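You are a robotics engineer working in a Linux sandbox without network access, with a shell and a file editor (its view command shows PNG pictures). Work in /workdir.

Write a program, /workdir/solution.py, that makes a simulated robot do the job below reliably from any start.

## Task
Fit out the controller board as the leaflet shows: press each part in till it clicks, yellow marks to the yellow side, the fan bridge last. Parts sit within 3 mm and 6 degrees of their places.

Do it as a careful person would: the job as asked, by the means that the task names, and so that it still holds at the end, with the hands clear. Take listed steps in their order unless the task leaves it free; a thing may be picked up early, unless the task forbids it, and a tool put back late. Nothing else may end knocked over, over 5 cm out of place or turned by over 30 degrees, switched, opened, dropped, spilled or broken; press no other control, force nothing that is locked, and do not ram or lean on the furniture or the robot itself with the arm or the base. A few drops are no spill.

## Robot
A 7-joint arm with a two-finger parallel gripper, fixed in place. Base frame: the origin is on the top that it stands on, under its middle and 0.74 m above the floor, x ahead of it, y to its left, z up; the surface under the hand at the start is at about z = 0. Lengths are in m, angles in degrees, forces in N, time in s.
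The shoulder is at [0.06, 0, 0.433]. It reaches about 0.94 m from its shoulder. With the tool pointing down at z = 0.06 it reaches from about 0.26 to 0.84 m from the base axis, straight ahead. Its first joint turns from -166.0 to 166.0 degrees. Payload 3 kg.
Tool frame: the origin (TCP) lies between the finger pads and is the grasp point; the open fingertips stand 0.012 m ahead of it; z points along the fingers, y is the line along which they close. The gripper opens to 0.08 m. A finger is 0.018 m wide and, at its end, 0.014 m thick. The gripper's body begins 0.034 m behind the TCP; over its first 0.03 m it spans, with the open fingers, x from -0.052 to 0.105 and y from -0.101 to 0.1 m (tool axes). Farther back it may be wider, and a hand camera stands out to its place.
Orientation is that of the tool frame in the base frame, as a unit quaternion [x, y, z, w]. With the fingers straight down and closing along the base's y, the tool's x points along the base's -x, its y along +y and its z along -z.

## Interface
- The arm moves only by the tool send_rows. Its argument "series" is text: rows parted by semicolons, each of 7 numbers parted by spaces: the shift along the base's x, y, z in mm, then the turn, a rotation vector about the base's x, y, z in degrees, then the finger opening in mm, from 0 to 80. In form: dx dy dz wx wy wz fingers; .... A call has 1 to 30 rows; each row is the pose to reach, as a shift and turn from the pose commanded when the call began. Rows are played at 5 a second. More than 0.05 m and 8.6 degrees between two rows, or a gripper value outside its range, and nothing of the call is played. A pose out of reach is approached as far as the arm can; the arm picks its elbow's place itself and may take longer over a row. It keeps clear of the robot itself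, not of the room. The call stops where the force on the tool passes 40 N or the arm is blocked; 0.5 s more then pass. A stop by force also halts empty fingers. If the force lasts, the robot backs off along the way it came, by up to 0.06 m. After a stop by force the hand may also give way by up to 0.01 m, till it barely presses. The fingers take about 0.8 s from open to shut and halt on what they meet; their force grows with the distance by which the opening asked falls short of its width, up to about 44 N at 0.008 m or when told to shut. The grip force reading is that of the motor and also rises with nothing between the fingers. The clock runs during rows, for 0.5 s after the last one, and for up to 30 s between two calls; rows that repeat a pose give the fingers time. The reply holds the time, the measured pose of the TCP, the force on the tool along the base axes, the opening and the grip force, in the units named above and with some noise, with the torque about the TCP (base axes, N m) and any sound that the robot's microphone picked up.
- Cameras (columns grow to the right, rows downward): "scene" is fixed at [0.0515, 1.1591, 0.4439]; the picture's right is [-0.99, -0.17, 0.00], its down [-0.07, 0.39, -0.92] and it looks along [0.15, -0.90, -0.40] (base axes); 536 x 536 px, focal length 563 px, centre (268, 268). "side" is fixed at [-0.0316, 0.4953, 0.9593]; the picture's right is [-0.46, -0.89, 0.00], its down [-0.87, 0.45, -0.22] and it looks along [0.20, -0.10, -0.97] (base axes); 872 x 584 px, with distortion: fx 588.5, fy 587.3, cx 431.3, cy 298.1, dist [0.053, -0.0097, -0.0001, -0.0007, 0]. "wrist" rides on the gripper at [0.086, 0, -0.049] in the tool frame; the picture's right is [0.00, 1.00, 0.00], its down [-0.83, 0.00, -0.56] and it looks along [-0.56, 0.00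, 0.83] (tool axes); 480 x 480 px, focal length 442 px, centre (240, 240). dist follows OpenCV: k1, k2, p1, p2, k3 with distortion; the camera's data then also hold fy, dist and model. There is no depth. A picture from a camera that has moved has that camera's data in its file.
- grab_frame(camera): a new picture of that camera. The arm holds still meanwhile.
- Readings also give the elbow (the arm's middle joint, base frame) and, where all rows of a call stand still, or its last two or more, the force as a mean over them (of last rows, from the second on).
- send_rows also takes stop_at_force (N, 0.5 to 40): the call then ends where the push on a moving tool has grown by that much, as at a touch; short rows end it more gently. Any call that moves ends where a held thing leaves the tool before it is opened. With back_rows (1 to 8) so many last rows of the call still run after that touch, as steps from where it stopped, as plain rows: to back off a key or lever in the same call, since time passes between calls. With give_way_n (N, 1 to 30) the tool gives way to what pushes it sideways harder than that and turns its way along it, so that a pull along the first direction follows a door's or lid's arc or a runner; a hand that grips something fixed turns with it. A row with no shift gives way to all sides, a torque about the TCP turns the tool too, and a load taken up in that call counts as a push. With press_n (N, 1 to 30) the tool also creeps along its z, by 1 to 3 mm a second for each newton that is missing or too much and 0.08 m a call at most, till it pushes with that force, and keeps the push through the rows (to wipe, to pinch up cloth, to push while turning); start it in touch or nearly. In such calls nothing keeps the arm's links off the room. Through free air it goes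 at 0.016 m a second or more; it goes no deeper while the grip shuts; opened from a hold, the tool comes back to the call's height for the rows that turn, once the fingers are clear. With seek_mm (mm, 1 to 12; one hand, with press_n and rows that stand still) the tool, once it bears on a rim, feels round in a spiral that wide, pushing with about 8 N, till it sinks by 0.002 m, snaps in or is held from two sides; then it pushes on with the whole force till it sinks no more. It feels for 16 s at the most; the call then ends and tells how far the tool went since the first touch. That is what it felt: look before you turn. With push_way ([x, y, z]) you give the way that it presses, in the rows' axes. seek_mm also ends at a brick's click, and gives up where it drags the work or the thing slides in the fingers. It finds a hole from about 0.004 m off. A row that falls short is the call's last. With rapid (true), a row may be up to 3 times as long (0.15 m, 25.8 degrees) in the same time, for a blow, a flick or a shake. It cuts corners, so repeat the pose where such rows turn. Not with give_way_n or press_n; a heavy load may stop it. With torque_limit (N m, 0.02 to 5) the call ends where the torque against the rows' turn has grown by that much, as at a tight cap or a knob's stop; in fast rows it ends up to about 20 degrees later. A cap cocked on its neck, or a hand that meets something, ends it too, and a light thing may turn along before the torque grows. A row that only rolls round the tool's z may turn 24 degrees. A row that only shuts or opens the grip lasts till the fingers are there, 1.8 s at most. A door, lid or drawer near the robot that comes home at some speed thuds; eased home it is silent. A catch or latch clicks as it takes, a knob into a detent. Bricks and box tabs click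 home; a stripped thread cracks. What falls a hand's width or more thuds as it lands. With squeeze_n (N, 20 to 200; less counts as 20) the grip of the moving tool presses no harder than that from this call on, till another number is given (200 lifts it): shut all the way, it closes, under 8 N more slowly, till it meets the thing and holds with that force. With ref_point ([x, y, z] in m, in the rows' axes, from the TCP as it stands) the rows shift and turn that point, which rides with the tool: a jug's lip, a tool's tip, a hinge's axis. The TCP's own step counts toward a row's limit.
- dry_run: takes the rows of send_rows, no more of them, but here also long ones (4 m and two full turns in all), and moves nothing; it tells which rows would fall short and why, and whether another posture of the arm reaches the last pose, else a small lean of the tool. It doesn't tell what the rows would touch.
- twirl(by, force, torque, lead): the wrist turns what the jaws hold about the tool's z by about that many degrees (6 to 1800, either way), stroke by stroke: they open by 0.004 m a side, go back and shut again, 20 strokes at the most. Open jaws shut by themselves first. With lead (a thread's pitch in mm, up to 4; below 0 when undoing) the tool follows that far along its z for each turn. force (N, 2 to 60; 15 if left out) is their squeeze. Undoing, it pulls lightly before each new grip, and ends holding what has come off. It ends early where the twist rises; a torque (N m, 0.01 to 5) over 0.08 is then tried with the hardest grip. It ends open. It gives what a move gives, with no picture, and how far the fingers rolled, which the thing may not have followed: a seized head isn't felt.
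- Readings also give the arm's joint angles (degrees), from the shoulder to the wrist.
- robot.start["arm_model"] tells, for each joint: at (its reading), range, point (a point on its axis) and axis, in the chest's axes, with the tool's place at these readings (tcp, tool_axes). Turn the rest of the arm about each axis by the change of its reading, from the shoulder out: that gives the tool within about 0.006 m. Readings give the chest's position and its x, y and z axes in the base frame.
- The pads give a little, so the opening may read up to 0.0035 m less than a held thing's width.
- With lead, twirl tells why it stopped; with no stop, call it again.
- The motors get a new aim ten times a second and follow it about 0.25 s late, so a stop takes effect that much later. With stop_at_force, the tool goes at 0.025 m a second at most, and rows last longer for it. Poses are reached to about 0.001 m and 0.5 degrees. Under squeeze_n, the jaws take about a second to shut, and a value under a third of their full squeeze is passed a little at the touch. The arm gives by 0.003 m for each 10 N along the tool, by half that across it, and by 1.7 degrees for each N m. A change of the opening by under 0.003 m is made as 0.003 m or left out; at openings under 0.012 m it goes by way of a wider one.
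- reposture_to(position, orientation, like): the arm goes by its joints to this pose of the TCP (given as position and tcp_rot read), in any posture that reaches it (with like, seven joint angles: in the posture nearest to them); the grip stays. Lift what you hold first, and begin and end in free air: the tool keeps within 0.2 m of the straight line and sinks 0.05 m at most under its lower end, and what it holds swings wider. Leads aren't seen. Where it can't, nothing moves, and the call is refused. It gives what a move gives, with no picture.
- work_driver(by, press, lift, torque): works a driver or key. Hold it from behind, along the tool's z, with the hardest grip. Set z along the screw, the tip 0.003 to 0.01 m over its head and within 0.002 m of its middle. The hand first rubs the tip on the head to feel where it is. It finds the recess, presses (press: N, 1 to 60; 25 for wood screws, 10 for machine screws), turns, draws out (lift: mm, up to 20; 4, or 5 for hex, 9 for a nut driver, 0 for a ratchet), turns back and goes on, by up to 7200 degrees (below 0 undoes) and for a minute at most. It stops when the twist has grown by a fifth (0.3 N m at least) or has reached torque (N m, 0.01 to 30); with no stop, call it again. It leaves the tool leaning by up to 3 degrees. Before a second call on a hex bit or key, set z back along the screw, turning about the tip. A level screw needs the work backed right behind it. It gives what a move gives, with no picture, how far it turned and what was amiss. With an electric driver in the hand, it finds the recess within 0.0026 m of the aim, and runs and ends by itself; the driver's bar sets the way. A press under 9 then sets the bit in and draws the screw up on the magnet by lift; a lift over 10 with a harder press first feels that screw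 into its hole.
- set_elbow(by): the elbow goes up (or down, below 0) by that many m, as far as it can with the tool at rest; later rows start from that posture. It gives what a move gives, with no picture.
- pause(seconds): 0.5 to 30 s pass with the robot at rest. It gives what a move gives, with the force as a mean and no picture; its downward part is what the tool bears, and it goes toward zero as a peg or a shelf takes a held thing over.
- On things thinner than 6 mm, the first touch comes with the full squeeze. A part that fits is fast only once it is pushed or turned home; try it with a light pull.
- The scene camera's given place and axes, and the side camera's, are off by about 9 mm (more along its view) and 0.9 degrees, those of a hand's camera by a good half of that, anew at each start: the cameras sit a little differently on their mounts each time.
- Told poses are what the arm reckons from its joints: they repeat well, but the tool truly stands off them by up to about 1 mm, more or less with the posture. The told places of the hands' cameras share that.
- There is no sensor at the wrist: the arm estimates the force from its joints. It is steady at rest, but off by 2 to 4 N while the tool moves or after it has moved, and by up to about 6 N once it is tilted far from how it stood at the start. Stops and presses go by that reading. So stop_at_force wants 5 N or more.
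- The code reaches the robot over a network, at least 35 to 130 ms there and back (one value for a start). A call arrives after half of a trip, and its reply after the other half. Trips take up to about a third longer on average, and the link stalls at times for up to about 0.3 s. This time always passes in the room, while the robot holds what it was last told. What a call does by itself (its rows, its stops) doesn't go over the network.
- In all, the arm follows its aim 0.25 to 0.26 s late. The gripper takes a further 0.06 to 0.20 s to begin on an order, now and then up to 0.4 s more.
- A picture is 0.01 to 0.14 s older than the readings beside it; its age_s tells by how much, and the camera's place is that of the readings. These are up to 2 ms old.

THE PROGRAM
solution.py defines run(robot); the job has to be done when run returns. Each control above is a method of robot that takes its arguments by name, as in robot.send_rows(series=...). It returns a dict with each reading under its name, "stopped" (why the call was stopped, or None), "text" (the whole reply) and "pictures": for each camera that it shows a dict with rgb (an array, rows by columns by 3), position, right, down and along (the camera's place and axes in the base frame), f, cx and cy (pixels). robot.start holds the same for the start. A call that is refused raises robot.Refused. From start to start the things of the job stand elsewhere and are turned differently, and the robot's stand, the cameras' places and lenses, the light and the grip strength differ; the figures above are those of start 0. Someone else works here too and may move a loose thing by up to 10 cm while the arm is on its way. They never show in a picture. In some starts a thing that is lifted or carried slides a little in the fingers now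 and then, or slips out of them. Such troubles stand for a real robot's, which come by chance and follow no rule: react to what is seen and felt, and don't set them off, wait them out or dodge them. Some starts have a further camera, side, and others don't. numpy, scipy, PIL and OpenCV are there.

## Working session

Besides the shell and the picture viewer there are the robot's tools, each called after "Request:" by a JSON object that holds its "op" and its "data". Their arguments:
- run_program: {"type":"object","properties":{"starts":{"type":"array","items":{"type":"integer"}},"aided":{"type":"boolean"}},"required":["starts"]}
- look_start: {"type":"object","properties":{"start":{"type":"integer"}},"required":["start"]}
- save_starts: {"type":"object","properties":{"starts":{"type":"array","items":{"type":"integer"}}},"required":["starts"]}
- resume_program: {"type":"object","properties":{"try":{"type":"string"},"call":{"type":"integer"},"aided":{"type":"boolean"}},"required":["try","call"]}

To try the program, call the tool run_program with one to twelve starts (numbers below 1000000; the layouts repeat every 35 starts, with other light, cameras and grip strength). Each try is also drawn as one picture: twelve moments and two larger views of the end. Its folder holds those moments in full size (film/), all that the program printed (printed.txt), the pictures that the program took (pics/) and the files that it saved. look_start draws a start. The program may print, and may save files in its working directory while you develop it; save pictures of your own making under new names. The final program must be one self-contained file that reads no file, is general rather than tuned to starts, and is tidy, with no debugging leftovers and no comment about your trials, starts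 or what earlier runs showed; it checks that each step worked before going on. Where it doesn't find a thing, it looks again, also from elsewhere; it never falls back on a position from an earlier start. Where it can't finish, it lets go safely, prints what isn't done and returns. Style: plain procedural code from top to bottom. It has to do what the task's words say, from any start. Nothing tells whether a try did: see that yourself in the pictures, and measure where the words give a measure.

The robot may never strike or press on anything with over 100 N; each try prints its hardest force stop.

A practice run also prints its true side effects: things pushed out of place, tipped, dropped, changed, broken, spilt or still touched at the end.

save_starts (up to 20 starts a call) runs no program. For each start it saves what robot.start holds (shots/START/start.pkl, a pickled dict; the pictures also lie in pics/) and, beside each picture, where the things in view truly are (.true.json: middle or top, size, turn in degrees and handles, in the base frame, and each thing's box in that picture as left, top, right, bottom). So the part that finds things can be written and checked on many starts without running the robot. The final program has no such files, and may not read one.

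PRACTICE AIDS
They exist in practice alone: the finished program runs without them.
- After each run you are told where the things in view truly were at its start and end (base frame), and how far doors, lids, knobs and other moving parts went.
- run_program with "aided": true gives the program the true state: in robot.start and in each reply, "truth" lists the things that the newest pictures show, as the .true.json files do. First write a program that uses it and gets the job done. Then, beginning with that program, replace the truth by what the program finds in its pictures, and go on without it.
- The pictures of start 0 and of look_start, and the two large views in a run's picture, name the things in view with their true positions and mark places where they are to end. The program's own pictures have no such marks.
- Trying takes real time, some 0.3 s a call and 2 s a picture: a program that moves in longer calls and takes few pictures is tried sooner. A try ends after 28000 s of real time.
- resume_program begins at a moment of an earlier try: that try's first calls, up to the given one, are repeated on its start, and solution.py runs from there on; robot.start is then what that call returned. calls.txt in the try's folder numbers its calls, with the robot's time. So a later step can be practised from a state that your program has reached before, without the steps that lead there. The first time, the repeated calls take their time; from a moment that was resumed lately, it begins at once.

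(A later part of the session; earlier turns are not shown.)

Request:
{"op": "run_program", "data": {"starts": [35,37,43,49,50,52,53,54,55,56,57,58], "aided": true}}

```text
start 35: the program ran to its end; ended at 1267 s after 790 calls; force stops 0; side effects: none; picture: runs/034_start35/film.png
truly, at the start (base frame, m): blue stepper driver middle [0.187, 0.666, 0.019], turned 113.0 degrees; blue stepper driver middle [0.123, 0.331, 0.01], turned -85.0 degrees; blue stepper driver middle [0.109, 0.651, 0.007], turned 40.0 degrees; red stepper driver middle [0.251, 0.698, 0.01], turned 162.0 degrees; red blade fuse middle [0.265, 0.538, 0.015], turned -80.0 degrees; blue blade fuse middle [0.377, 0.424, 0.003], turned -156.0 degrees; grey relay middle [0.323, 0.124, 0.02], turned -41.0 degrees; silver radio module middle [0.326, 0.183, 0.02], turned 118.0 degrees; green terminal plug middle [0.283, 0.214, 0.019], turned -137.0 degrees; green terminal plug middle [0.249, 0.128, 0.019], turned 162.0 degrees; purple memory stick middle [0.215, 0.108, 0.031], turned -90.0 degrees; orange fan bridge middle [0.334, 0.555, 0.03], turned -90.0 degrees; leaflet middle [0.549, 0.368, 0.133], turned -90.0 degrees; controller board middle [0.24, 0.37, 0.029], turned -90.0 degrees; controller kit board middle [0.25, 0.37, 0.011], turned -90.0 degrees
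truly, at the end (base frame, m): blue stepper driver middle [0.272, 0.351, 0.04], turned -90.0 degrees; blue stepper driver middle [0.272, 0.431, 0.04], turned -90.0 degrees; blue stepper driver middle [0.272, 0.391, 0.04], turned -90.0 degrees; red stepper driver middle [0.272, 0.311, 0.04], turned -90.0 degrees; red blade fuse middle [0.232, 0.441, 0.038], turned -90.0 degrees; blue blade fuse middle [0.232, 0.399, 0.038], turned -88.0 degrees; grey relay middle [0.23, 0.353, 0.043], turned 90.0 degrees; silver radio module middle [0.23, 0.303, 0.037], turned -90.0 degrees; green terminal plug middle [0.194, 0.395, 0.038], turned -90.0 degrees; green terminal plug middle [0.194, 0.439, 0.038], turned -90.0 degrees; purple memory stick middle [0.192, 0.319, 0.044], turned -89.0 degrees; orange fan bridge middle [0.272, 0.371, 0.054], turned 90.0 degrees; controller board middle [0.24, 0.371, 0.029], turned -90.0 degrees; controller kit board middle [0.25, 0.37, 0.011], turned -90.0 degrees; leaflet middle [0.549, 0.368, 0.133], turned -90.0 degrees; blue cloth middle [0.263, 0.815, 0.023], its own corners [[0.187, 0.839, 0.001], [0.194, 0.726, 0.007], [0.341, 0.849, 0.001], [0.248, 0.876, 0.018]], 21% lying open
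All parts are fitted.

start 37: the program ran to its end; ended at 1360 s after 847 calls; force stops 0; side effects: none; picture: runs/034_start37/film.png
truly, at the start (base frame, m): blue stepper driver middle [0.13, 0.626, 0.011], turned 140.0 degrees; blue stepper driver middle [0.142, 0.419, 0.019], turned 153.0 degrees; blue stepper driver middle [0.147, 0.694, 0.019], turned -62.0 degrees; red stepper driver middle [0.337, 0.781, 0.008], turned -175.0 degrees; red blade fuse middle [0.381, 0.534, 0.003], turned -51.0 degrees; blue blade fuse middle [0.286, 0.67, 0.015], turned 25.0 degrees; grey relay middle [0.245, 0.315, 0.03], turned -90.0 degrees; silver radio module middle [0.287, 0.274, 0.02], turned 107.0 degrees; green terminal plug middle [0.322, 0.207, 0.019], turned 60.0 degrees; green terminal plug middle [0.303, 0.154, 0.011], turned 150.0 degrees; purple memory stick middle [0.215, 0.208, 0.031], turned -90.0 degrees; orange fan bridge middle [0.334, 0.655, 0.03], turned -90.0 degrees; leaflet middle [0.533, 0.477, 0.133], turned -93.0 degrees; controller board middle [0.24, 0.47, 0.029], turned -90.0 degrees; controller kit board middle [0.25, 0.47, 0.011], turned -90.0 degrees
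truly, at the end (base frame, m): blue stepper driver middle [0.272, 0.451, 0.04], turned -90.0 degrees; blue stepper driver middle [0.272, 0.491, 0.04], turned -90.0 degrees; blue stepper driver middle [0.272, 0.531, 0.04], turned -90.0 degrees; red stepper driver middle [0.273, 0.411, 0.04], turned -90.0 degrees; red blade fuse middle [0.232, 0.541, 0.038], turned -89.0 degrees; blue blade fuse middle [0.232, 0.499, 0.038], turned -90.0 degrees; grey relay middle [0.23, 0.453, 0.043], turned 90.0 degrees; silver radio module middle [0.231, 0.403, 0.037], turned -90.0 degrees; green terminal plug middle [0.194, 0.539, 0.038], turned -89.0 degrees; green terminal plug middle [0.194, 0.495, 0.038], turned -90.0 degrees; purple memory stick middle [0.193, 0.419, 0.044], turned -91.0 degrees; orange fan bridge middle [0.272, 0.471, 0.054], turned -90.0 degrees; controller board middle [0.24, 0.471, 0.029], turned -90.0 degrees; controller kit board middle [0.25, 0.47, 0.011], turned -90.0 degrees; leaflet middle [0.533, 0.477, 0.133], turned -93.0 degrees; blue cloth middle [0.264, 0.915, 0.023], its own corners [[0.187, 0.938, 0.001], [0.194, 0.826, 0.007], [0.341, 0.949, 0.001], [0.248, 0.976, 0.018]], 21% lying open
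All parts are fitted.

start 43: the program ran to its end; ended at 1422 s after 880 calls; force stops 0; side effects: none; picture: runs/034_start43/film.png
truly, at the start (base frame, m): blue stepper driver middle [0.108, 0.726, 0.019], turned 57.0 degrees; blue stepper driver middle [0.044, 0.591, 0.008], turned -103.0 degrees; blue stepper driver middle [0.085, 0.684, 0.011], turned -90.0 degrees; red stepper driver middle [0.23, 0.754, 0.019], turned 148.0 degrees; red blade fuse middle [0.333, 0.568, 0.003], turned 28.0 degrees; blue blade fuse middle [0.333, 0.701, 0.003], turned 157.0 degrees; grey relay middle [0.255, 0.322, 0.02], turned -159.0 degrees; silver radio module middle [0.235, 0.251, 0.02], turned 33.0 degrees; green terminal plug middle [0.293, 0.309, 0.019], turned 126.0 degrees; green terminal plug middle [0.253, 0.368, 0.019], turned -150.0 degrees; purple memory stick middle [0.165, 0.258, 0.031], turned -90.0 degrees; orange fan bridge middle [0.284, 0.705, 0.03], turned -90.0 degrees; controller board middle [0.19, 0.52, 0.029], turned -90.0 degrees; controller kit board middle [0.2, 0.52, 0.011], turned -90.0 degrees; leaflet middle [0.471, 0.537, 0.133], turned -89.0 degrees
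truly, at the end (base frame, m): blue stepper driver middle [0.222, 0.541, 0.04], turned -90.0 degrees; blue stepper driver middle [0.222, 0.581, 0.04], turned -90.0 degrees; blue stepper driver middle [0.222, 0.501, 0.04], turned -90.0 degrees; red stepper driver middle [0.222, 0.461, 0.04], turned -90.0 degrees; red blade fuse middle [0.182, 0.591, 0.038], turned 90.0 degrees; blue blade fuse middle [0.182, 0.549, 0.038], turned -89.0 degrees; grey relay middle [0.18, 0.503, 0.043], turned 90.0 degrees; silver radio module middle [0.18, 0.453, 0.037], turned -90.0 degrees; green terminal plug middle [0.144, 0.589, 0.038], turned -90.0 degrees; green terminal plug middle [0.253, 0.369, 0.019], turned -150.0 degrees; purple memory stick middle [0.142, 0.469, 0.044], turned -90.0 degrees; orange fan bridge middle [0.222, 0.521, 0.054], turned 90.0 degrees; controller board middle [0.19, 0.521, 0.029], turned -90.0 degrees; controller kit board middle [0.2, 0.52, 0.011], turned -90.0 degrees; leaflet middle [0.471, 0.537, 0.133], turned -89.0 degrees
FAILED plug
All parts are fitted.

start 49: the program ran to its end; ended at 1381 s after 858 calls; force stops 1, the hardest at 40 N; side effects: none; picture: runs/034_start49/film.png
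truly, at the start (base frame, m): blue stepper driver middle [0.143, 0.597, 0.019], turned 81.0 degrees; blue stepper driver middle [0.264, 0.782, 0.008], turned 81.0 degrees; blue stepper driver middle [0.146, 0.733, 0.019], turned 124.0 degrees; red stepper driver middle [0.135, 0.51, 0.011], turned -90.0 degrees; red blade fuse middle [0.357, 0.453, 0.015], turned -150.0 degrees; blue blade fuse middle [0.283, 0.611, 0.015], turned 100.0 degrees; grey relay middle [0.283, 0.21, 0.02], turned -36.0 degrees; silver radio module middle [0.248, 0.158, 0.008], turned 178.0 degrees; green terminal plug middle [0.298, 0.283, 0.019], turned -136.0 degrees; green terminal plug middle [0.351, 0.312, 0.019], turned 25.0 degrees; purple memory stick middle [0.215, 0.208, 0.031], turned -90.0 degrees; orange fan bridge middle [0.334, 0.655, 0.03], turned -90.0 degrees; controller board middle [0.24, 0.47, 0.029], turned -90.0 degrees; controller kit board middle [0.25, 0.47, 0.011], turned -90.0 degrees; leaflet middle [0.521, 0.517, 0.133], turned -92.0 degrees
truly, at the end (base frame, m): blue stepper driver middle [0.273, 0.491, 0.04], turned -90.0 degrees; blue stepper driver middle [0.273, 0.531, 0.04], turned -90.0 degrees; blue stepper driver middle [0.273, 0.451, 0.04], turned -90.0 degrees; red stepper driver middle [0.273, 0.411, 0.04], turned -90.0 degrees; red blade fuse middle [0.233, 0.541, 0.038], turned -89.0 degrees; blue blade fuse middle [0.233, 0.499, 0.038], turned 90.0 degrees; grey relay middle [0.231, 0.453, 0.043], turned -90.0 degrees; silver radio module middle [0.231, 0.403, 0.037], turned -90.0 degrees; green terminal plug middle [0.195, 0.539, 0.038], turned -90.0 degrees; green terminal plug middle [0.195, 0.495, 0.038], turned -90.0 degrees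; purple memory stick middle [0.193, 0.419, 0.044], turned -89.0 degrees; orange fan bridge middle [0.273, 0.471, 0.054], turned 90.0 degrees; controller board middle [0.241, 0.471, 0.029], turned -90.0 degrees; controller kit board middle [0.25, 0.47, 0.011], turned -90.0 degrees; leaflet middle [0.521, 0.517, 0.133], turned -92.0 degrees; blue cloth middle [0.264, 0.915, 0.023], its own corners [[0.187, 0.938, 0.001], [0.194, 0.826, 0.007], [0.341, 0.949, 0.001], [0.248, 0.976, 0.018]], 21% lying open
All parts are fitted.

start 50: the program ran to its end; ended at 1166 s after 730 calls; force stops 0; side effects: none; picture: runs/034_start50/film.png
truly, at the start (base frame, m): blue stepper driver middle [0.125, 0.812, 0.008], turned -176.0 degrees; blue stepper driver middle [0.12, 0.574, 0.01], turned 40.0 degrees; blue stepper driver middle [0.123, 0.716, 0.01], turned -80.0 degrees; red stepper driver middle [0.205, 0.754, 0.019], turned 115.0 degrees; red blade fuse middle [0.267, 0.698, 0.015], turned -179.0 degrees; blue blade fuse middle [0.332, 0.528, 0.015], turned -5.0 degrees; grey relay middle [0.358, 0.283, 0.02], turned -124.0 degrees; silver radio module middle [0.342, 0.239, 0.02], turned 10.0 degrees; green terminal plug middle [0.213, 0.25, 0.019], turned 77.0 degrees; green terminal plug middle [0.298, 0.234, 0.019], turned -131.0 degrees; purple memory stick middle [0.215, 0.208, 0.031], turned -90.0 degrees; orange fan bridge middle [0.334, 0.655, 0.03], turned -90.0 degrees; controller board middle [0.24, 0.47, 0.029], turned -90.0 degrees; controller kit board middle [0.25, 0.47, 0.011], turned -90.0 degrees
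truly, at the end (base frame, m): blue stepper driver middle [0.272, 0.531, 0.04], turned -90.0 degrees; blue stepper driver middle [0.272, 0.451, 0.04], turned -90.0 degrees; blue stepper driver middle [0.272, 0.491, 0.04], turned -90.0 degrees; red stepper driver middle [0.272, 0.411, 0.04], turned -90.0 degrees; red blade fuse middle [0.232, 0.541, 0.038], turned -89.0 degrees; blue blade fuse middle [0.232, 0.499, 0.038], turned -89.0 degrees; grey relay middle [0.23, 0.453, 0.043], turned 89.0 degrees; silver radio module middle [0.23, 0.403, 0.037], turned -90.0 degrees; green terminal plug middle [0.194, 0.495, 0.038], turned -90.0 degrees; green terminal plug middle [0.194, 0.539, 0.038], turned -90.0 degrees; purple memory stick middle [0.192, 0.419, 0.044], turned -91.0 degrees; orange fan bridge middle [0.272, 0.471, 0.054], turned -90.0 degrees; controller board middle [0.24, 0.471, 0.029], turned -90.0 degrees; controller kit board middle [0.25, 0.47, 0.011], turned -90.0 degrees; leaflet middle [0.519, 0.407, 0.133], turned -82.0 degrees; blue cloth middle [0.264, 0.915, 0.023], its own corners [[0.187, 0.938, 0.001], [0.194, 0.826, 0.007], [0.341, 0.949, 0.001], [0.248, 0.976, 0.018]], 21% lying open
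All parts are fitted.

start 52: the program ran to its end; ended at 1338 s after 838 calls; force stops 0; side effects: none; picture: runs/034_start52/film.png
truly, at the start (base frame, m): blue stepper driver middle [0.161, 0.634, 0.019], turned 15.0 degrees; blue stepper driver middle [0.12, 0.595, 0.007], turned 74.0 degrees; blue stepper driver middle [0.129, 0.449, 0.012], turned 82.0 degrees; red stepper driver middle [0.307, 0.79, 0.011], turned -166.0 degrees; red blade fuse middle [0.288, 0.626, 0.015], turned -87.0 degrees; blue blade fuse middle [0.347, 0.469, 0.015], turned -109.0 degrees; grey relay middle [0.279, 0.209, 0.02], turned 34.0 degrees; silver radio module middle [0.262, 0.125, 0.008], turned -127.0 degrees; green terminal plug middle [0.289, 0.323, 0.019], turned 115.0 degrees; green terminal plug middle [0.209, 0.258, 0.019], turned -36.0 degrees; purple memory stick middle [0.215, 0.208, 0.031], turned -90.0 degrees; orange fan bridge middle [0.334, 0.655, 0.03], turned -90.0 degrees; leaflet middle [0.523, 0.444, 0.133], turned -101.0 degrees
truly, at the end (base frame, m): blue stepper driver middle [0.272, 0.491, 0.04], turned -90.0 degrees; blue stepper driver middle [0.272, 0.531, 0.04], turned -90.0 degrees; blue stepper driver middle [0.272, 0.451, 0.04], turned -90.0 degrees; red stepper driver middle [0.272, 0.411, 0.04], turned -90.0 degrees; red blade fuse middle [0.232, 0.542, 0.038], turned 90.0 degrees; blue blade fuse middle [0.232, 0.5, 0.038], turned -90.0 degrees; grey relay middle [0.23, 0.453, 0.043], turned 90.0 degrees; silver radio module middle [0.23, 0.403, 0.037], turned -90.0 degrees; green terminal plug middle [0.194, 0.539, 0.038], turned -90.0 degrees; green terminal plug middle [0.194, 0.495, 0.038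], turned -90.0 degrees; purple memory stick middle [0.192, 0.419, 0.044], turned -89.0 degrees; orange fan bridge middle [0.272, 0.471, 0.054], turned -90.0 degrees; controller board middle [0.24, 0.471, 0.029], turned -90.0 degrees; controller kit board middle [0.25, 0.471, 0.011], turned -90.0 degrees; leaflet middle [0.523, 0.444, 0.133], turned -101.0 degrees; blue cloth middle [0.263, 0.915, 0.023], its own corners [[0.187, 0.939, 0.001], [0.194, 0.826, 0.007], [0.341, 0.949, 0.001], [0.248, 0.976, 0.018]], 21% lying open
All parts are fitted.

start 53: the program ran to its end; ended at 1239 s after 768 calls; force stops 0; side effects: none; picture: runs/034_start53/film.png
truly, at the start (base frame, m): blue stepper driver middle [0.665, 0.363, 0.019], turned -17.0 degrees; blue stepper driver middle [0.716, 0.322, 0.019], turned 88.0 degrees; blue stepper driver middle [0.488, 0.284, 0.019], turned 145.0 degrees; red stepper driver middle [0.55, 0.351, 0.019], turned 123.0 degrees; red blade fuse middle [0.651, 0.304, 0.025], turned -135.0 degrees; blue blade fuse middle [0.688, 0.199, 0.015], turned -180.0 degrees; grey relay middle [0.331, -0.079, 0.02], turned -88.0 degrees; silver radio module middle [0.417, 0.024, 0.02], turned -22.0 degrees; green terminal plug middle [0.354, 0.092, 0.026], turned -135.0 degrees; green terminal plug middle [0.444, -0.045, 0.019], turned -75.0 degrees; purple memory stick middle [0.299, -0.005, 0.031], turned -135.0 degrees; orange fan bridge middle [0.61, 0.101, 0.022], turned -130.0 degrees; leaflet middle [0.709, -0.065, 0.133], turned -141.0 degrees
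truly, at the end (base frame, m): blue stepper driver middle [0.568, 0.183, 0.04], turned -135.0 degrees; blue stepper driver middle [0.511, 0.126, 0.04], turned -135.0 degrees; blue stepper driver middle [0.54, 0.155, 0.04], turned -135.0 degrees; red stepper driver middle [0.483, 0.098, 0.04], turned -135.0 degrees; red blade fuse middle [0.547, 0.219, 0.038], turned -135.0 degrees; blue blade fuse middle [0.517, 0.189, 0.038], turned 45.0 degrees; grey relay middle [0.483, 0.158, 0.043], turned 45.0 degrees; silver radio module middle [0.448, 0.122, 0.037], turned -135.0 degrees; green terminal plug middle [0.488, 0.213, 0.038], turned -135.0 degrees; green terminal plug middle [0.519, 0.244, 0.038], turned -135.0 degrees; purple memory stick middle [0.432, 0.16, 0.044], turned -135.0 degrees; orange fan bridge middle [0.526, 0.14, 0.054], turned -135.0 degrees; controller board middle [0.503, 0.163, 0.029], turned -135.0 degrees; controller kit board middle [0.51, 0.156, 0.011], turned -135.0 degrees; leaflet middle [0.709, -0.065, 0.133], turned -141.0 degrees
All parts are fitted.

start 54: the program ran to its end; ended at 1390 s after 764 calls; force stops 0; side effects: none; picture: runs/034_start54/film.png
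truly, at the start (base frame, m): blue stepper driver middle [0.151, 0.726, 0.019], turned -120.0 degrees; blue stepper driver middle [0.098, 0.503, 0.008], turned -97.0 degrees; blue stepper driver middle [0.224, 0.703, 0.019], turned 72.0 degrees; red stepper driver middle [0.316, 0.784, 0.008], turned -124.0 degrees; red blade fuse middle [0.346, 0.53, 0.015], turned 65.0 degrees; blue blade fuse middle [0.245, 0.625, 0.025], turned -90.0 degrees; grey relay middle [0.315, 0.185, 0.02], turned -102.0 degrees; silver radio module middle [0.245, 0.26, 0.024], turned -90.0 degrees; green terminal plug middle [0.311, 0.31, 0.019], turned 69.0 degrees; green terminal plug middle [0.264, 0.182, 0.019], turned 82.0 degrees; purple memory stick middle [0.215, 0.208, 0.031], turned -90.0 degrees; orange fan bridge middle [0.334, 0.655, 0.03], turned -90.0 degrees; controller board middle [0.24, 0.47, 0.029], turned -90.0 degrees; controller kit board middle [0.25, 0.47, 0.011], turned -90.0 degrees; leaflet middle [0.496, 0.512, 0.133], turned -85.0 degrees
truly, at the end (base frame, m): blue stepper driver middle [0.272, 0.451, 0.04], turned -90.0 degrees; blue stepper driver middle [0.272, 0.531, 0.04], turned -90.0 degrees; blue stepper driver middle [0.272, 0.491, 0.04], turned -90.0 degrees; red stepper driver middle [0.316, 0.784, 0.008], turned -124.0 degrees; red blade fuse middle [0.232, 0.541, 0.038], turned -90.0 degrees; blue blade fuse middle [0.232, 0.499, 0.038], turned -90.0 degrees; grey relay middle [0.23, 0.453, 0.043], turned -90.0 degrees; silver radio module middle [0.23, 0.403, 0.037], turned -90.0 degrees; green terminal plug middle [0.194, 0.539, 0.038], turned -90.0 degrees; green terminal plug middle [0.194, 0.495, 0.038], turned -90.0 degrees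; purple memory stick middle [0.192, 0.419, 0.044], turned -89.0 degrees; orange fan bridge middle [0.272, 0.471, 0.054], turned 90.0 degrees; controller board middle [0.24, 0.471, 0.029], turned -90.0 degrees; controller kit board middle [0.25, 0.471, 0.011], turned -90.0 degrees; leaflet middle [0.496, 0.512, 0.133], turned -85.0 degrees
FAILED red driver
All parts are fitted.

start 55: the program ran to its end; ended at 1324 s after 821 calls; force stops 0; side effects: none; picture: runs/034_start55/film.png
truly, at the start (base frame, m): blue stepper driver middle [0.055, 0.631, 0.008], turned -58.0 degrees; blue stepper driver middle [0.162, 0.562, 0.019], turned -148.0 degrees; blue stepper driver middle [0.067, 0.525, 0.01], turned -120.0 degrees; red stepper driver middle [0.097, 0.729, 0.011], turned -161.0 degrees; red blade fuse middle [0.224, 0.569, 0.015], turned -126.0 degrees; blue blade fuse middle [0.232, 0.288, 0.015], turned -66.0 degrees; grey relay middle [0.301, 0.263, 0.02], turned -74.0 degrees; silver radio module middle [0.195, 0.21, 0.024], turned -90.0 degrees; green terminal plug middle [0.287, 0.167, 0.019], turned -13.0 degrees; green terminal plug middle [0.243, 0.175, 0.019], turned -177.0 degrees; purple memory stick middle [0.165, 0.158, 0.031], turned -90.0 degrees; orange fan bridge middle [0.284, 0.605, 0.03], turned -90.0 degrees; controller board middle [0.19, 0.42, 0.029], turned -90.0 degrees; controller kit board middle [0.2, 0.42, 0.011], turned -90.0 degrees
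truly, at the end (base frame, m): blue stepper driver middle [0.222, 0.481, 0.04], turned -90.0 degrees; blue stepper driver middle [0.222, 0.401, 0.04], turned -90.0 degrees; blue stepper driver middle [0.222, 0.441, 0.04], turned -90.0 degrees; red stepper driver middle [0.222, 0.361, 0.04], turned -90.0 degrees; red blade fuse middle [0.182, 0.491, 0.038], turned -90.0 degrees; blue blade fuse middle [0.182, 0.449, 0.038], turned -90.0 degrees; grey relay middle [0.18, 0.403, 0.043], turned 90.0 degrees; silver radio module middle [0.18, 0.353, 0.037], turned -90.0 degrees; green terminal plug middle [0.144, 0.489, 0.038], turned -90.0 degrees; green terminal plug middle [0.144, 0.445, 0.038], turned -90.0 degrees; purple memory stick middle [0.165, 0.158, 0.031], turned -90.0 degrees; orange fan bridge middle [0.222, 0.421, 0.054], turned 90.0 degrees; controller board middle [0.19, 0.421, 0.029], turned -90.0 degrees; controller kit board middle [0.2, 0.42, 0.011], turned -90.0 degrees; leaflet middle [0.481, 0.324, 0.133], turned -82.0 degrees; blue cloth middle [0.213, 0.865, 0.023], its own corners [[0.137, 0.888, 0.001], [0.144, 0.776, 0.007], [0.291, 0.899, 0.001], [0.198, 0.926, 0.018]], 21% lying open
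FAILED memory stick
All parts are fitted.

start 56: the program ran to its end; ended at 1319 s after 840 calls; force stops 1, the hardest at 40 N; side effects: none; picture: runs/034_start56/film.png
truly, at the start (base frame, m): blue stepper driver middle [0.667, -0.162, 0.019], turned -4.0 degrees; blue stepper driver middle [0.459, -0.063, 0.008], turned 138.0 degrees; blue stepper driver middle [0.735, -0.074, 0.01], turned -158.0 degrees; red stepper driver middle [0.71, -0.181, 0.019], turned -125.0 degrees; red blade fuse middle [0.646, -0.339, 0.003], turned 172.0 degrees; blue blade fuse middle [0.532, -0.329, 0.003], turned 134.0 degrees; grey relay middle [0.139, -0.268, 0.02], turned 72.0 degrees; silver radio module middle [0.242, -0.163, 0.02], turned 163.0 degrees; green terminal plug middle [0.257, -0.218, 0.019], turned -89.0 degrees; green terminal plug middle [0.18, -0.274, 0.019], turned -151.0 degrees; purple memory stick middle [0.158, -0.165, 0.031], turned 180.0 degrees; orange fan bridge middle [0.605, -0.284, 0.03], turned 180.0 degrees; leaflet middle [0.454, -0.492, 0.133], turned 173.0 degrees; controller board middle [0.42, -0.19, 0.029], turned 180.0 degrees; controller kit board middle [0.42, -0.2, 0.011], turned 180.0 degrees
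truly, at the end (base frame, m): blue stepper driver middle [0.441, -0.222, 0.04], turned 180.0 degrees; blue stepper driver middle [0.481, -0.222, 0.04], turned -180.0 degrees; blue stepper driver middle [0.401, -0.222, 0.04], turned 180.0 degrees; red stepper driver middle [0.361, -0.222, 0.04], turned -180.0 degrees; red blade fuse middle [0.491, -0.182, 0.038], turned -179.0 degrees; blue blade fuse middle [0.449, -0.182, 0.038], turned -180.0 degrees; grey relay middle [0.403, -0.18, 0.043], turned -180.0 degrees; silver radio module middle [0.353, -0.18, 0.037], turned 180.0 degrees; green terminal plug middle [0.445, -0.144, 0.038], turned -180.0 degrees; green terminal plug middle [0.489, -0.144, 0.038], turned 180.0 degrees; purple memory stick middle [0.369, -0.142, 0.044], turned 180.0 degrees; orange fan bridge middle [0.421, -0.222, 0.054], turned 180.0 degrees; controller board middle [0.421, -0.19, 0.029], turned 180.0 degrees; controller kit board middle [0.42, -0.2, 0.011], turned 180.0 degrees; leaflet middle [0.454, -0.492, 0.133], turned 173.0 degrees; blue cloth middle [0.865, -0.214, 0.023], its own corners [[0.888, -0.137, 0.001], [0.776, -0.144, 0.007], [0.899, -0.291, 0.001], [0.926, -0.198, 0.018]], 21% lying open
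All parts are fitted.

start 57: the program ran to its end; ended at 1513 s after 929 calls; force stops 0; side effects: none; picture: runs/034_start57/film.png
truly, at the start (base frame, m): blue stepper driver middle [0.557, 0.37, 0.011], turned -135.0 degrees; blue stepper driver middle [0.433, 0.232, 0.019], turned 73.0 degrees; blue stepper driver middle [0.727, 0.41, 0.008], turned -143.0 degrees; red stepper driver middle [0.604, 0.377, 0.019], turned -43.0 degrees; red blade fuse middle [0.585, 0.11, 0.015], turned -7.0 degrees; blue blade fuse middle [0.606, 0.062, 0.003], turned -164.0 degrees; grey relay middle [0.394, 0.007, 0.02], turned -19.0 degrees; silver radio module middle [0.331, 0.02, 0.022], turned -25.0 degrees; green terminal plug middle [0.448, -0.03, 0.019], turned 102.0 degrees; green terminal plug middle [0.349, -0.041, 0.019], turned 115.0 degrees; purple memory stick middle [0.299, -0.005, 0.031], turned -135.0 degrees; orange fan bridge middle [0.699, 0.227, 0.03], turned -135.0 degrees; leaflet middle [0.687, -0.049, 0.133], turned -133.0 degrees; controller board middle [0.502, 0.163, 0.029], turned -135.0 degrees; controller kit board middle [0.509, 0.156, 0.011], turned -135.0 degrees
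truly, at the end (base frame, m): blue stepper driver middle [0.512, 0.126, 0.04], turned -135.0 degrees; blue stepper driver middle [0.54, 0.155, 0.04], turned -135.0 degrees; blue stepper driver middle [0.568, 0.183, 0.04], turned -135.0 degrees; red stepper driver middle [0.483, 0.098, 0.04], turned -135.0 degrees; red blade fuse middle [0.55, 0.217, 0.045], turned 45.0 degrees; blue blade fuse middle [0.517, 0.189, 0.038], turned -135.0 degrees; grey relay middle [0.483, 0.157, 0.043], turned 44.0 degrees; silver radio module middle [0.448, 0.122, 0.037], turned -135.0 degrees; green terminal plug middle [0.488, 0.213, 0.038], turned -135.0 degrees; green terminal plug middle [0.519, 0.244, 0.038], turned -135.0 degrees; purple memory stick middle [0.433, 0.161, 0.044], turned -135.0 degrees; orange fan bridge middle [0.526, 0.14, 0.054], turned 45.0 degrees; controller board middle [0.503, 0.163, 0.029], turned -135.0 degrees; controller kit board middle [0.51, 0.156, 0.011], turned -135.0 degrees; leaflet middle [0.687, -0.049, 0.133], turned -133.0 degrees
FAILED red fuse
All parts are fitted.

start 58: the program ran to its end; ended at 1228 s after 747 calls; force stops 0; side effects: none; picture: runs/034_start58/film.png
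truly, at the start (base frame, m): blue stepper driver middle [0.761, 0.38, 0.019], turned 127.0 degrees; blue stepper driver middle [0.73, 0.339, 0.019], turned 178.0 degrees; blue stepper driver middle [0.683, 0.382, 0.019], turned -155.0 degrees; red stepper driver middle [0.641, 0.422, 0.019], turned 134.0 degrees; red blade fuse middle [0.667, 0.269, 0.015], turned -178.0 degrees; blue blade fuse middle [0.521, 0.048, 0.015], turned 66.0 degrees; grey relay middle [0.352, -0.015, 0.02], turned 154.0 degrees; silver radio module middle [0.418, 0.03, 0.022], turned -159.0 degrees; green terminal plug middle [0.389, 0.127, 0.026], turned -135.0 degrees; green terminal plug middle [0.494, -0.005, 0.019], turned -123.0 degrees; purple memory stick middle [0.334, 0.03, 0.031], turned -135.0 degrees; orange fan bridge middle [0.735, 0.262, 0.03], turned -135.0 degrees
truly, at the end (base frame, m): blue stepper driver middle [0.547, 0.162, 0.04], turned -135.0 degrees; blue stepper driver middle [0.575, 0.19, 0.04], turned -135.0 degrees; blue stepper driver middle [0.604, 0.218, 0.04], turned -135.0 degrees; red stepper driver middle [0.519, 0.133, 0.04], turned -135.0 degrees; red blade fuse middle [0.583, 0.254, 0.038], turned 45.0 degrees; blue blade fuse middle [0.553, 0.224, 0.038], turned -136.0 degrees; grey relay middle [0.519, 0.193, 0.043], turned -135.0 degrees; silver radio module middle [0.483, 0.158, 0.037], turned -135.0 degrees; green terminal plug middle [0.523, 0.248, 0.038], turned -135.0 degrees; green terminal plug middle [0.554, 0.279, 0.038], turned -135.0 degrees; purple memory stick middle [0.468, 0.196, 0.044], turned -135.0 degrees; orange fan bridge middle [0.561, 0.176, 0.054], turned -135.0 degrees; controller board middle [0.538, 0.198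, 0.029], turned -135.0 degrees; controller kit board middle [0.545, 0.191, 0.011], turned -135.0 degrees; leaflet middle [0.753, -0.012, 0.133], turned -134.0 degrees; blue cloth middle [0.869, 0.496, 0.023], its own corners [[0.831, 0.567, 0.001], [0.756, 0.482, 0.007], [0.947, 0.465, 0.001], [0.901, 0.55, 0.018]], 21% lying open
All parts are fitted.
```

```bash
cd /workdir; ls; wc -l src/*; ls runs 2>/dev/null | tail -20; cat dev/build.sh
```

```text
__pycache__
all.txt
dev
lst.py
pics
runs
shots
solution.py
src
src_v1
src_v2
start0
stats_.py
  147 src/s1_geometry.py
  169 src/s2_models.py
  214 src/s3_arm.py
  121 src/s4_edges.py
  151 src/s5_pictures.py
  101 src/s6_colours.py
  388 src/s7_search.py
  226 src/s8_plans.py
  271 src/s9_actions.py
 1788 total
029_start1
030_start32
031_start32
032_start32
033_start10
033_start12
033_start32
033_start6
034_start35
034_start37
034_start43
034_start49
034_start50
034_start52
034_start53
034_start54
034_start55
034_start56
034_start57
034_start58
#!/bin/bash
cd /workdir
if [ "$1" = final ]; then cat src/s*.py | grep -v '#D$' > solution.py; else cat src/s*.py dev/trace.py > solution.py; fi
python -m py_compile solution.py && wc -l solution.py
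```

```bash
cd /workdir; cat src/s1_geometry.py src/s2_models.py
```

```text
"""Fit out the controller board: find the loose parts, stand them up, press them in, fan bridge last.

Lengths are in mm and angles in degrees. Poses are 4 x 4 matrices, often in stacks. The board frame has its origin on
the table under the middle of the controller, x along its lettering and z up. A part's frame has its origin in the
middle of the face that meets the socket, with the pins along -z and the yellow mark towards -y.
"""
import cv2
import numpy as np
from scipy.spatial.transform import Rotation

cv2.setNumThreads(1)


class Record:
    """A set of named values."""

    def __init__(self, **values):
        vars(self).update(values)


# ---------------------------------------------------------------------------------------------------------- geometry

def turn(vector):
    """Rotation matrices of rotation vectors."""
    flat = np.radians(np.reshape(vector, (-1, 3)))
    return Rotation.from_rotvec(flat).as_matrix().reshape(np.shape(vector) + (3,))


def turn_vector(matrix):
    return Rotation.from_matrix(matrix[..., :3, :3]).as_rotvec(degrees=True)


def pose(rotation=np.eye(3), position=(0, 0, 0)):
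    position = np.asarray(position, float)
    out = np.zeros(np.broadcast_shapes(rotation.shape[:-2], position.shape[:-1]) + (4, 4))
    out[..., :3, :3], out[..., :3, 3], out[..., 3, 3] = rotation, position, 1
    return out


def shift(x=0, y=0, z=0):
    return pose(position=np.stack(np.broadcast_arrays(x, y, z), -1))


def spin(x=0, y=0, z=0):
    return pose(turn(np.stack(np.broadcast_arrays(x, y, z), -1)))


def nudge(step):
    """The pose of a shift followed by a rotation vector."""
    return pose(turn(step[..., 3:6]), step[..., :3])


def invert(frame):
    back = np.swapaxes(frame[..., :3, :3], -1, -2)
    return pose(back, -(back @ frame[..., :3, 3:])[..., 0])


def apply(frame, points):
    return np.asarray(points, float) @ np.swapaxes(frame[..., :3, :3], -1, -2) + (
        frame[..., None, :3, 3] if np.ndim(points) > 1 else frame[..., :3, 3])


def length(vectors):
    return np.linalg.norm(vectors, axis=-1)


def angle_between(first, second):
    trace = (first[..., :3, :3] * second[..., :3, :3]).sum((-1, -2))
    return np.degrees(np.arccos(np.clip((trace - 1) / 2, -1, 1)))


def tilt_of(frames):
    """The angle of the frames' z axes from straight up."""
    return np.degrees(np.arccos(np.clip(frames[..., 2, 2], -1, 1)))


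def grid(*axes):
    """All combinations of the given values, one flat array for each argument."""
    return [values.ravel() for values in np.meshgrid(*axes, indexing='ij')]


def sphere_points(count):
    height = 1 - (2 * np.arange(count) + 1) / count
    around = np.arange(count) * np.pi * (3 - 5 ** 0.5)
    return np.c_[np.sqrt(1 - height ** 2) * np.cos(around), np.sqrt(1 - height ** 2) * np.sin(around), height]


def frame_along(direction):
    """Rotations whose z axes are the given unit vectors."""
    across = np.cross(direction, [0.36, 0.48, 0.8])
    across /= length(across)[..., None]
    return np.stack([across, np.cross(direction, across), direction], -1)


CORNERS = np.stack(grid((-1, 1), (-1, 1), (-1, 1)), 1)


def solids(limits, frame=np.eye(4)):
    """Boxes given as (x from, x to, y from, y to, z from, z to) in a frame, as their poses and half sizes."""
    limits = np.reshape(limits, (-1, 3, 2)).astype(float)
    return frame @ pose(position=limits.mean(2)), (limits[..., 1] - limits[..., 0]) / 2


def joined(*groups):
    return tuple(np.concatenate(items) for items in zip(*groups))


def box_corners(group):
    return apply(group[0], CORNERS * group[1][:, None])


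def separation(first, first_half, second, second_half):
    """The widest gap between pairs of boxes along their separating axes; below zero where they overlap."""
    axes = np.swapaxes(first[:, :3, :3], 1, 2)
    cosine, offset = axes @ second[:, :3, :3], (axes @ (second - first)[:, :3, 3:])[..., 0]
    size, a, b = abs(cosine), [1, 2, 0], [2, 0, 1]
    own = abs(offset) - first_half - (size * second_half[:, None]).sum(2)
    other = abs((offset[..., None] * cosine).sum(1)) - (first_half[..., None] * size).sum(1) - second_half
    crossed = (abs(offset[:, b, None] * cosine[:, a] - offset[:, a, None] * cosine[:, b])
               - first_half[:, a, None] * size[:, b] - first_half[:, b, None] * size[:, a]
               - second_half[:, None, a] * size[:, :, b] - second_half[:, None, b] * size[:, :, a])
    sine = np.sqrt(np.maximum(1 - cosine ** 2, 1e-9))
    crossed = np.where(sine > 0.03, crossed / sine, -1e9).max((1, 2))
    return np.maximum(np.maximum(own.max(1), other.max(1)), crossed)


def clearance(frames, body, obstacles, enough=10.0):
    """For each frame, the least gap between the body's boxes in that frame and the obstacles, up to enough."""
    gaps, back = np.full(len(frames), float(enough)), invert(obstacles[0])

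    def distances(points, which):
        return length(np.maximum(abs(apply(back[which], points)) - obstacles[1][which, None], 0))

    for box, half in zip(*body):
        live, reach = np.nonzero(gaps > -1)[0], length(half) + enough
        for chunk in np.array_split(live, len(live) // 1000 + 1) if len(live) else []:
            placed = frames[chunk] @ box
            middle = placed[:, :3, 3].mean(0, keepdims=True)
            around = np.nonzero(distances(middle, slice(None))[:, 0] < reach + length(placed[:, :3, 3] - middle).max())[0]
            near, index = np.nonzero(distances(placed[:, :3, 3], around) < reach)
            near = around[near]
            height = (abs(placed[index, 2, :3]) * half).sum(1) + (abs(back[near, :3, 2]) * obstacles[1][near]).sum(1)
            level = abs(placed[index, 2, 3] - obstacles[0][near, 2, 3]) < height + enough
            near, index = near[level], index[level]
            halves = np.broadcast_to(half, (len(index), 3))
            np.minimum.at(gaps, chunk[index], separation(placed[index], halves, obstacles[0][near], obstacles[1][near]))
    return gaps


# -------------------------------------------------------------------------------------- the board and parts as boxes

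# Colours relative to the kit's beige: the pale and the full end of each in (log red/green, log blue/green), the
# scatter about that line, and the mean and scatter of log brightness.
COLOURS = {'blue': (-0.17, 0.38, -0.78, 0.72, 0.10, -0.5, 0.6), 'red': (0.25, 0.08, 1.2, 0, 0.06, -0.5, 0.6),
           'green': (-0.3, -0.12, -0.75, -0.38, 0.05, -0.5, 0.5), 'purple': (0.08, 0.3, 0.33, 0.8, 0.05, -0.5, 0.6),
           'orange': (0.3, -0.2, 0.6, -0.58, 0.06, -0.3, 0.5), 'yellow': (0.05, -0.3, 0.13, -1.1, 0.06, -0.4, 0.55),
           'gold': (0.03, -0.15, 0.17, -0.7, 0.07, -0.5, 0.7), 'navy': (-0.1, 0.27, -0.28, 0.58, 0.06, -0.9, 0.4),
           'white': (-0.05, 0.1, 0, 0, 0.05, 0, 0.45), 'black': (-0.05, 0.1, 0, -0.02, 0.05, -1.1, 0.35),
           'slate': (-0.07, 0.13, -0.09, 0.16, 0.025, -0.65, 0.33), 'metal': (-0.06, 0.12, -0.03, 0.08, 0.04, -0.1, 0.7),
           'paper': (-0.04, 0.08, -0.03, 0.06, 0.025, 0.15, 0.25), 'kit': (-0.01, 0.01, 0, -0.01, 0.025, -0.1, 0.33),
           'table': (-0.08, 0.12, -0.09, 0.15, 0.025, -0.1, 0.22), 'dark': (-0.06, 0.13, -0.03, 0.08, 0.035, -0.75, 0.45),
           'pcb': (-0.2, -0.02, -0.65, -0.24, 0.05, -0.5, 0.4), 'label': (-0.05, 0.1, -0.03, 0.06, 0.04, 0, 0.7)}
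COLOUR_NAMES = list(COLOURS)
FLAT = [(90, 0), (90, 90), (90, 180), (90, 270)]


def box(colour, size_x, size_y, bottom, top, x=0.0, y=0.0, sharp=True):
    """A coloured box; one that isn't sharp stands in for a round shape, whose edges are not looked for."""
    limits = (x - size_x / 2, x + size_x / 2, y - size_y / 2, y + size_y / 2, bottom, top)
    return Record(colour=colour, limits=limits, sharp=sharp)


def module(board, top, size_x, size_y, row, pins, pitch):
    """A small circuit board with a yellow edge and two rows of pins."""
    return ([box(board, size_x, size_y, 2.5, 4.1), box('yellow', size_x + 0.2, 2.6, 2.5, 4.3, y=1.2 - size_y / 2),
             box('yellow', pins * pitch + 0.5 * (pins > 8), 2.5, 0, 2.5, y=-row),
             box('black', pins * pitch + 0.5 * (pins > 8), 2.5, 0, 2.5, y=row)] + top
            + [box('gold', 0.6, 0.6, -6, 0, (i - (pins - 1) / 2) * pitch, y) for i in range(pins) for y in (-row, row)])


def new_kind(boxes, sign, body, pins, keyed=False, tipping=None, slim=False, lying=FLAT):
    """A kind of part. Sign is the colour that it is found by; body and pins are its bulk. Tipping is the lean from
    which it still settles on its pins, if it can stand on them. A slim part can go into its socket with the hand
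    leaning. Lying lists how it rests on its sides: by its tilt, and by its turn about its own z axis."""
    return Record(boxes=boxes, sign=sign, body=body, pins=pins, keyed=keyed, tipping=tipping, slim=slim, lying=lying)


def driver(colour):
    sink = [box(colour, 14, 11.2, 4.1, 6.8, y=0.3)]
    sink += [box(colour, 1.25, 11.2, 6.8, 16, (i - 2.5) * 2.55, 0.3) for i in range(6)]
    return new_kind(module('white', sink, 20.2, 15.3, 6.35, 8, 2.54), colour,
                    [(-7, 7, -5.2, 5.4, 4.1, 16), (-10.1, 10.1, -7.6, 7.6, 0, 4.1)], [(-9.2, 9.2, -6.7, 6.7, -6, 0)],
                    keyed=True, tipping=14, lying=[(94, 90), (103, 270), (105, 0), (105, 180)])


def fuse(colour):
    boxes = [box(colour, 18.8, 4.7, 0, 10.8), box(colour, 19, 5.4, 10.8, 12.7)]
    boxes += [box('metal', 5.2, 0.6, -6.6, 0, x) for x in (-4.65, 4.65)]
    return new_kind(boxes, colour, [(-9.5, 9.5, -2.5, 2.5, 0, 12.7)], [(-7.3, 7.3, -0.3, 0.3, -6.6, 0)], slim=True)


def relay():
    boxes = [box('slate', 22.8, 15.5, 0, 21.9)]
    boxes += [box('gold', 4.9, 0.6, -7.2, 0, x, y) for x in (-4.8, 4.8) for y in (-4.5, 4.5)]
    return new_kind(boxes, 'slate', [(-11.5, 11.5, -7.8, 7.8, 0, 22)], [(-7.3, 7.3, -4.8, 4.8, -7.2, 0)], tipping=4)


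def radio():
    return new_kind(module('navy', [box('metal', 19.6, 15.5, 4.1, 9.8, y=1)], 24.8, 21.8, 9.5, 10, 2.2), 'yellow',
                    [(-9.8, 9.8, -6.8, 8.8, 4.1, 9.8), (-12.4, 12.4, -10.9, 10.9, 0, 4.1)],
                    [(-10.2, 10.2, -9.8, 9.8, -6, 0)], keyed=True, tipping=20)


def plug():
    boxes = [box('green', 20.6, 13.1, 0, 13.9), box('green', 17.7, 5.7, -6.8, 0),
             box('yellow', 20, 2.7, 13.5, 14.2, y=-5.25)]
    for x in (-7.6, -2.5, 2.5, 7.6):
        boxes += [box('white', 3.2, 3.2, 13.8, 14, x, 0.8, False), box('black', 3.2, 0.1, 3.4, 6.6, x, -6.55, False)]
    return new_kind(boxes, 'green', [(-10.3, 10.3, -6.5, 6.5, 0, 14)], [(-8.9, 8.9, -2.9, 2.9, -6.8, 0)],
                    keyed=True, tipping=4)


def memory_stick():
    boxes = [box('purple', 16.3, 7.6, 0, 26.7), box('metal', 12, 4.5, -8, 0),
             box('yellow', 12, 2.7, 17.1, 27.1, y=-2.75)]
    return new_kind(boxes, 'purple', [(-8.4, 8.4, -4, 4, 0, 27)], [(-6, 6, -2.3, 2.3, -8, 0)],
                    keyed=True, tipping=0.5, slim=True)


def bridge():
    boxes = [box('black', 39.8, 39.8, 13, 23.5), box('orange', 41, 41, 9.2, 12.9, sharp=False)]
    for side in (-1, 1):
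        boxes += [box('orange', 79, 17.9, 9.2, 13, side * 59.5), box('orange', 12, 12, 0, 9.2, side * 92, sharp=False),
                  box('orange', 5, 5, -8, 0, side * 92, sharp=False)]
    body = [(-20, 20, -20, 20, 13, 23.5), (-99, 99, -9, 9, 9, 13), (-13, 13, -23, 23, 9, 13), (-19, 19, -19, 19, 9, 13),
            (-99, -85, -7, 7, 0, 9), (85, 99, -7, 7, 0, 9)]
    return new_kind(boxes, 'orange', body, [(-95, -89, -3, 3, -8, 0), (89, 95, -3, 3, -8, 0)], slim=True,
                    lying=[(50, 90), (50, 270), (106, 90), (106, 270)])


KINDS = {'blue driver': driver('blue'), 'red driver': driver('red'), 'red fuse': fuse('red'), 'blue fuse': fuse('blue'),
         'radio': radio(), 'relay': relay(), 'memory stick': memory_stick(), 'plug': plug(), 'fan bridge': bridge()}

# The leaflet's steps in their order: the part and the middle of its seat.
STEPS = [('blue driver', -60, 32, 34.6), ('blue driver', -20, 32, 34.6), ('blue driver', 20, 32, 34.6),
         ('red driver', 60, 32, 34.6), ('red fuse', -70, -8, 34.6), ('blue fuse', -28, -8, 34.6),
         ('radio', 68, -10, 34.6), ('relay', 18, -10, 34.6), ('memory stick', 52, -48, 34.6),
         ('plug', -68, -46, 34.6), ('plug', -24, -46, 34.6), ('fan bridge', 0, 32, 46)]

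# Sockets: colour, size, size of a slot, the slots' offsets. The kit's holders are 5 mm larger and have the same slots.
SOCKETS = {'blue driver': ('dark', 25, 19.2, 20.6, 2.8, (-6.35, 6.35)),
           'red driver': ('dark', 25, 19.2, 20.6, 2.8, (-6.35, 6.35)),
           'red fuse': ('red', 22, 9, 16.4, 2.8, (0,)), 'blue fuse': ('blue', 22, 9, 16.4, 2.8, (0,)),
           'radio': ('dark', 27, 25.6, 22.6, 2.8, (-9.5, 9.5)), 'relay': ('dark', 25, 18, 16.4, 2.8, (-4.5, 4.5)),
           'memory stick': ('white', 18.2, 10.4, 14, 6.2, (0,)), 'plug': ('green', 24, 13, 20, 7.6, (0,))}
HOLDERS = [('blue driver', -255, -55), ('blue driver', -205, -55), ('blue driver', -155, -55), ('red driver', -255, 5),
           ('red fuse', -205, 5), ('blue fuse', -155, 5), ('relay', 155, 5), ('radio', 210, 5), ('plug', 155, -55),
           ('plug', 210, -55), ('memory stick', 262, -25)]
KIT_TOP, HOLDER_TOP, PCB_TOP = 12, 21.8, 25.6


def board_boxes():
    """The kit and the empty controller, from the bottom up."""
    boxes = [box('kit', 600, 220, 0, KIT_TOP, y=10), box('label', 122, 15, KIT_TOP, KIT_TOP + 0.1, y=-87, sharp=False)]
    for x, y in zip(*grid((-1, 1), (-1, 1))):
        boxes += [box('orange', 23, 5, KIT_TOP, 20, x * 101.5, y * 72.5, sharp=False),
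                  box('orange', 5, 20, KIT_TOP, 20, x * 110.5, y * 65, sharp=False)]
    boxes += [box('dark', 14, 14, KIT_TOP, HOLDER_TOP, x, 94, sharp=False) for x in (-277, -93)]
    for name, x, y in HOLDERS:
        _, size_x, size_y, slot_x, slot_y, rows = SOCKETS[name]
        boxes.append(box('dark', size_x + 5, size_y + 5, KIT_TOP, HOLDER_TOP, x, y))
        boxes += [box('black', slot_x, slot_y - 0.2, HOLDER_TOP - 0.1, HOLDER_TOP + 0.02, x, y + row) for row in rows]
    boxes += [box('metal', 216, 140, KIT_TOP, PCB_TOP - 0.2, sharp=False), box('pcb', 204, 126, PCB_TOP - 0.2, PCB_TOP)]
    for name, x, y, top in STEPS[:-1]:
        colour, size_x, size_y, slot_x, slot_y, rows = SOCKETS[name]
        keyed = KINDS[name].keyed
        if 'driver' in name:
            boxes.append(box(KINDS[name].sign, size_x + 6, size_y + 6, PCB_TOP, PCB_TOP + 0.1, x, y, sharp=False))
        boxes.append(box(colour, size_x, size_y, PCB_TOP, top, x, y))
        boxes += [box('black', slot_x, slot_y, top - 0.1, top + 0.02, x, y + row)
                  for row in rows if row >= 0 or not keyed]
        if keyed:
            boxes.append(box('yellow', slot_x + 0.2, 2.5, PCB_TOP + 1, top + 0.1, x, y - size_y / 2 + 1.15))
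    return boxes + [box('dark', 14, 14, PCB_TOP, 46, x, 32, sharp=False) for x in (-92, 92)]


def make_model(boxes, spacing):
    """Boxes as arrays, with points along their edges."""
    limits = np.array([item.limits for item in boxes], float)
    low, high = limits[:, 0::2], limits[:, 1::2]
    owners, points, ways = [], [], []
    for index, axis, first, second in zip(*grid(np.arange(len(boxes)), (0, 1, 2), (0, 1), (0, 1))):
        size = np.roll(high[index] - low[index], -axis)
        if boxes[index].sharp and size[0] > 1.4 and (first or size[1] > 0.3) and (second or size[2] > 0.3):
            count = max(1, round(size[0] / spacing / (1 + size[0] / 150)))
            share = np.c_[(np.arange(count) + 0.5) / count, np.full(count, first), np.full(count, second)]
            points.append(low[index] + np.roll(share * size, axis, 1))
            owners += [index] * count
            ways += [axis] * count
    return Record(low=low, high=high, colours=np.array([COLOUR_NAMES.index(item.colour) for item in boxes]),
                  edges=np.vstack(points), owners=np.array(owners), ways=np.eye(3)[ways],
                  corners=box_corners(solids(limits)))


def cast(model, origins, rays):
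    """How far along each ray the model is met, which box (-1 for none), and the axis of the face."""
    steep = (1 / np.where(abs(rays) < 1e-9, 1e-9, rays)).astype(np.float32).T[..., None]
    origins = np.atleast_2d(origins).T[..., None]
    first = (model.low.T[:, None] - origins).astype(np.float32) * steep
    second = (model.high.T[:, None] - origins).astype(np.float32) * steep
    entries = np.minimum(first, second)
    entry = entries.max(0)
    entry[(entry > np.maximum(first, second).min(0)) | (entry <= 0)] = 1e9
    each, nearest = np.arange(len(entry)), entry.argmin(1)
    distance = entry[each, nearest]
    return distance, np.where(distance < 1e9, nearest, -1), entries[:, each, nearest].argmax(0)
```

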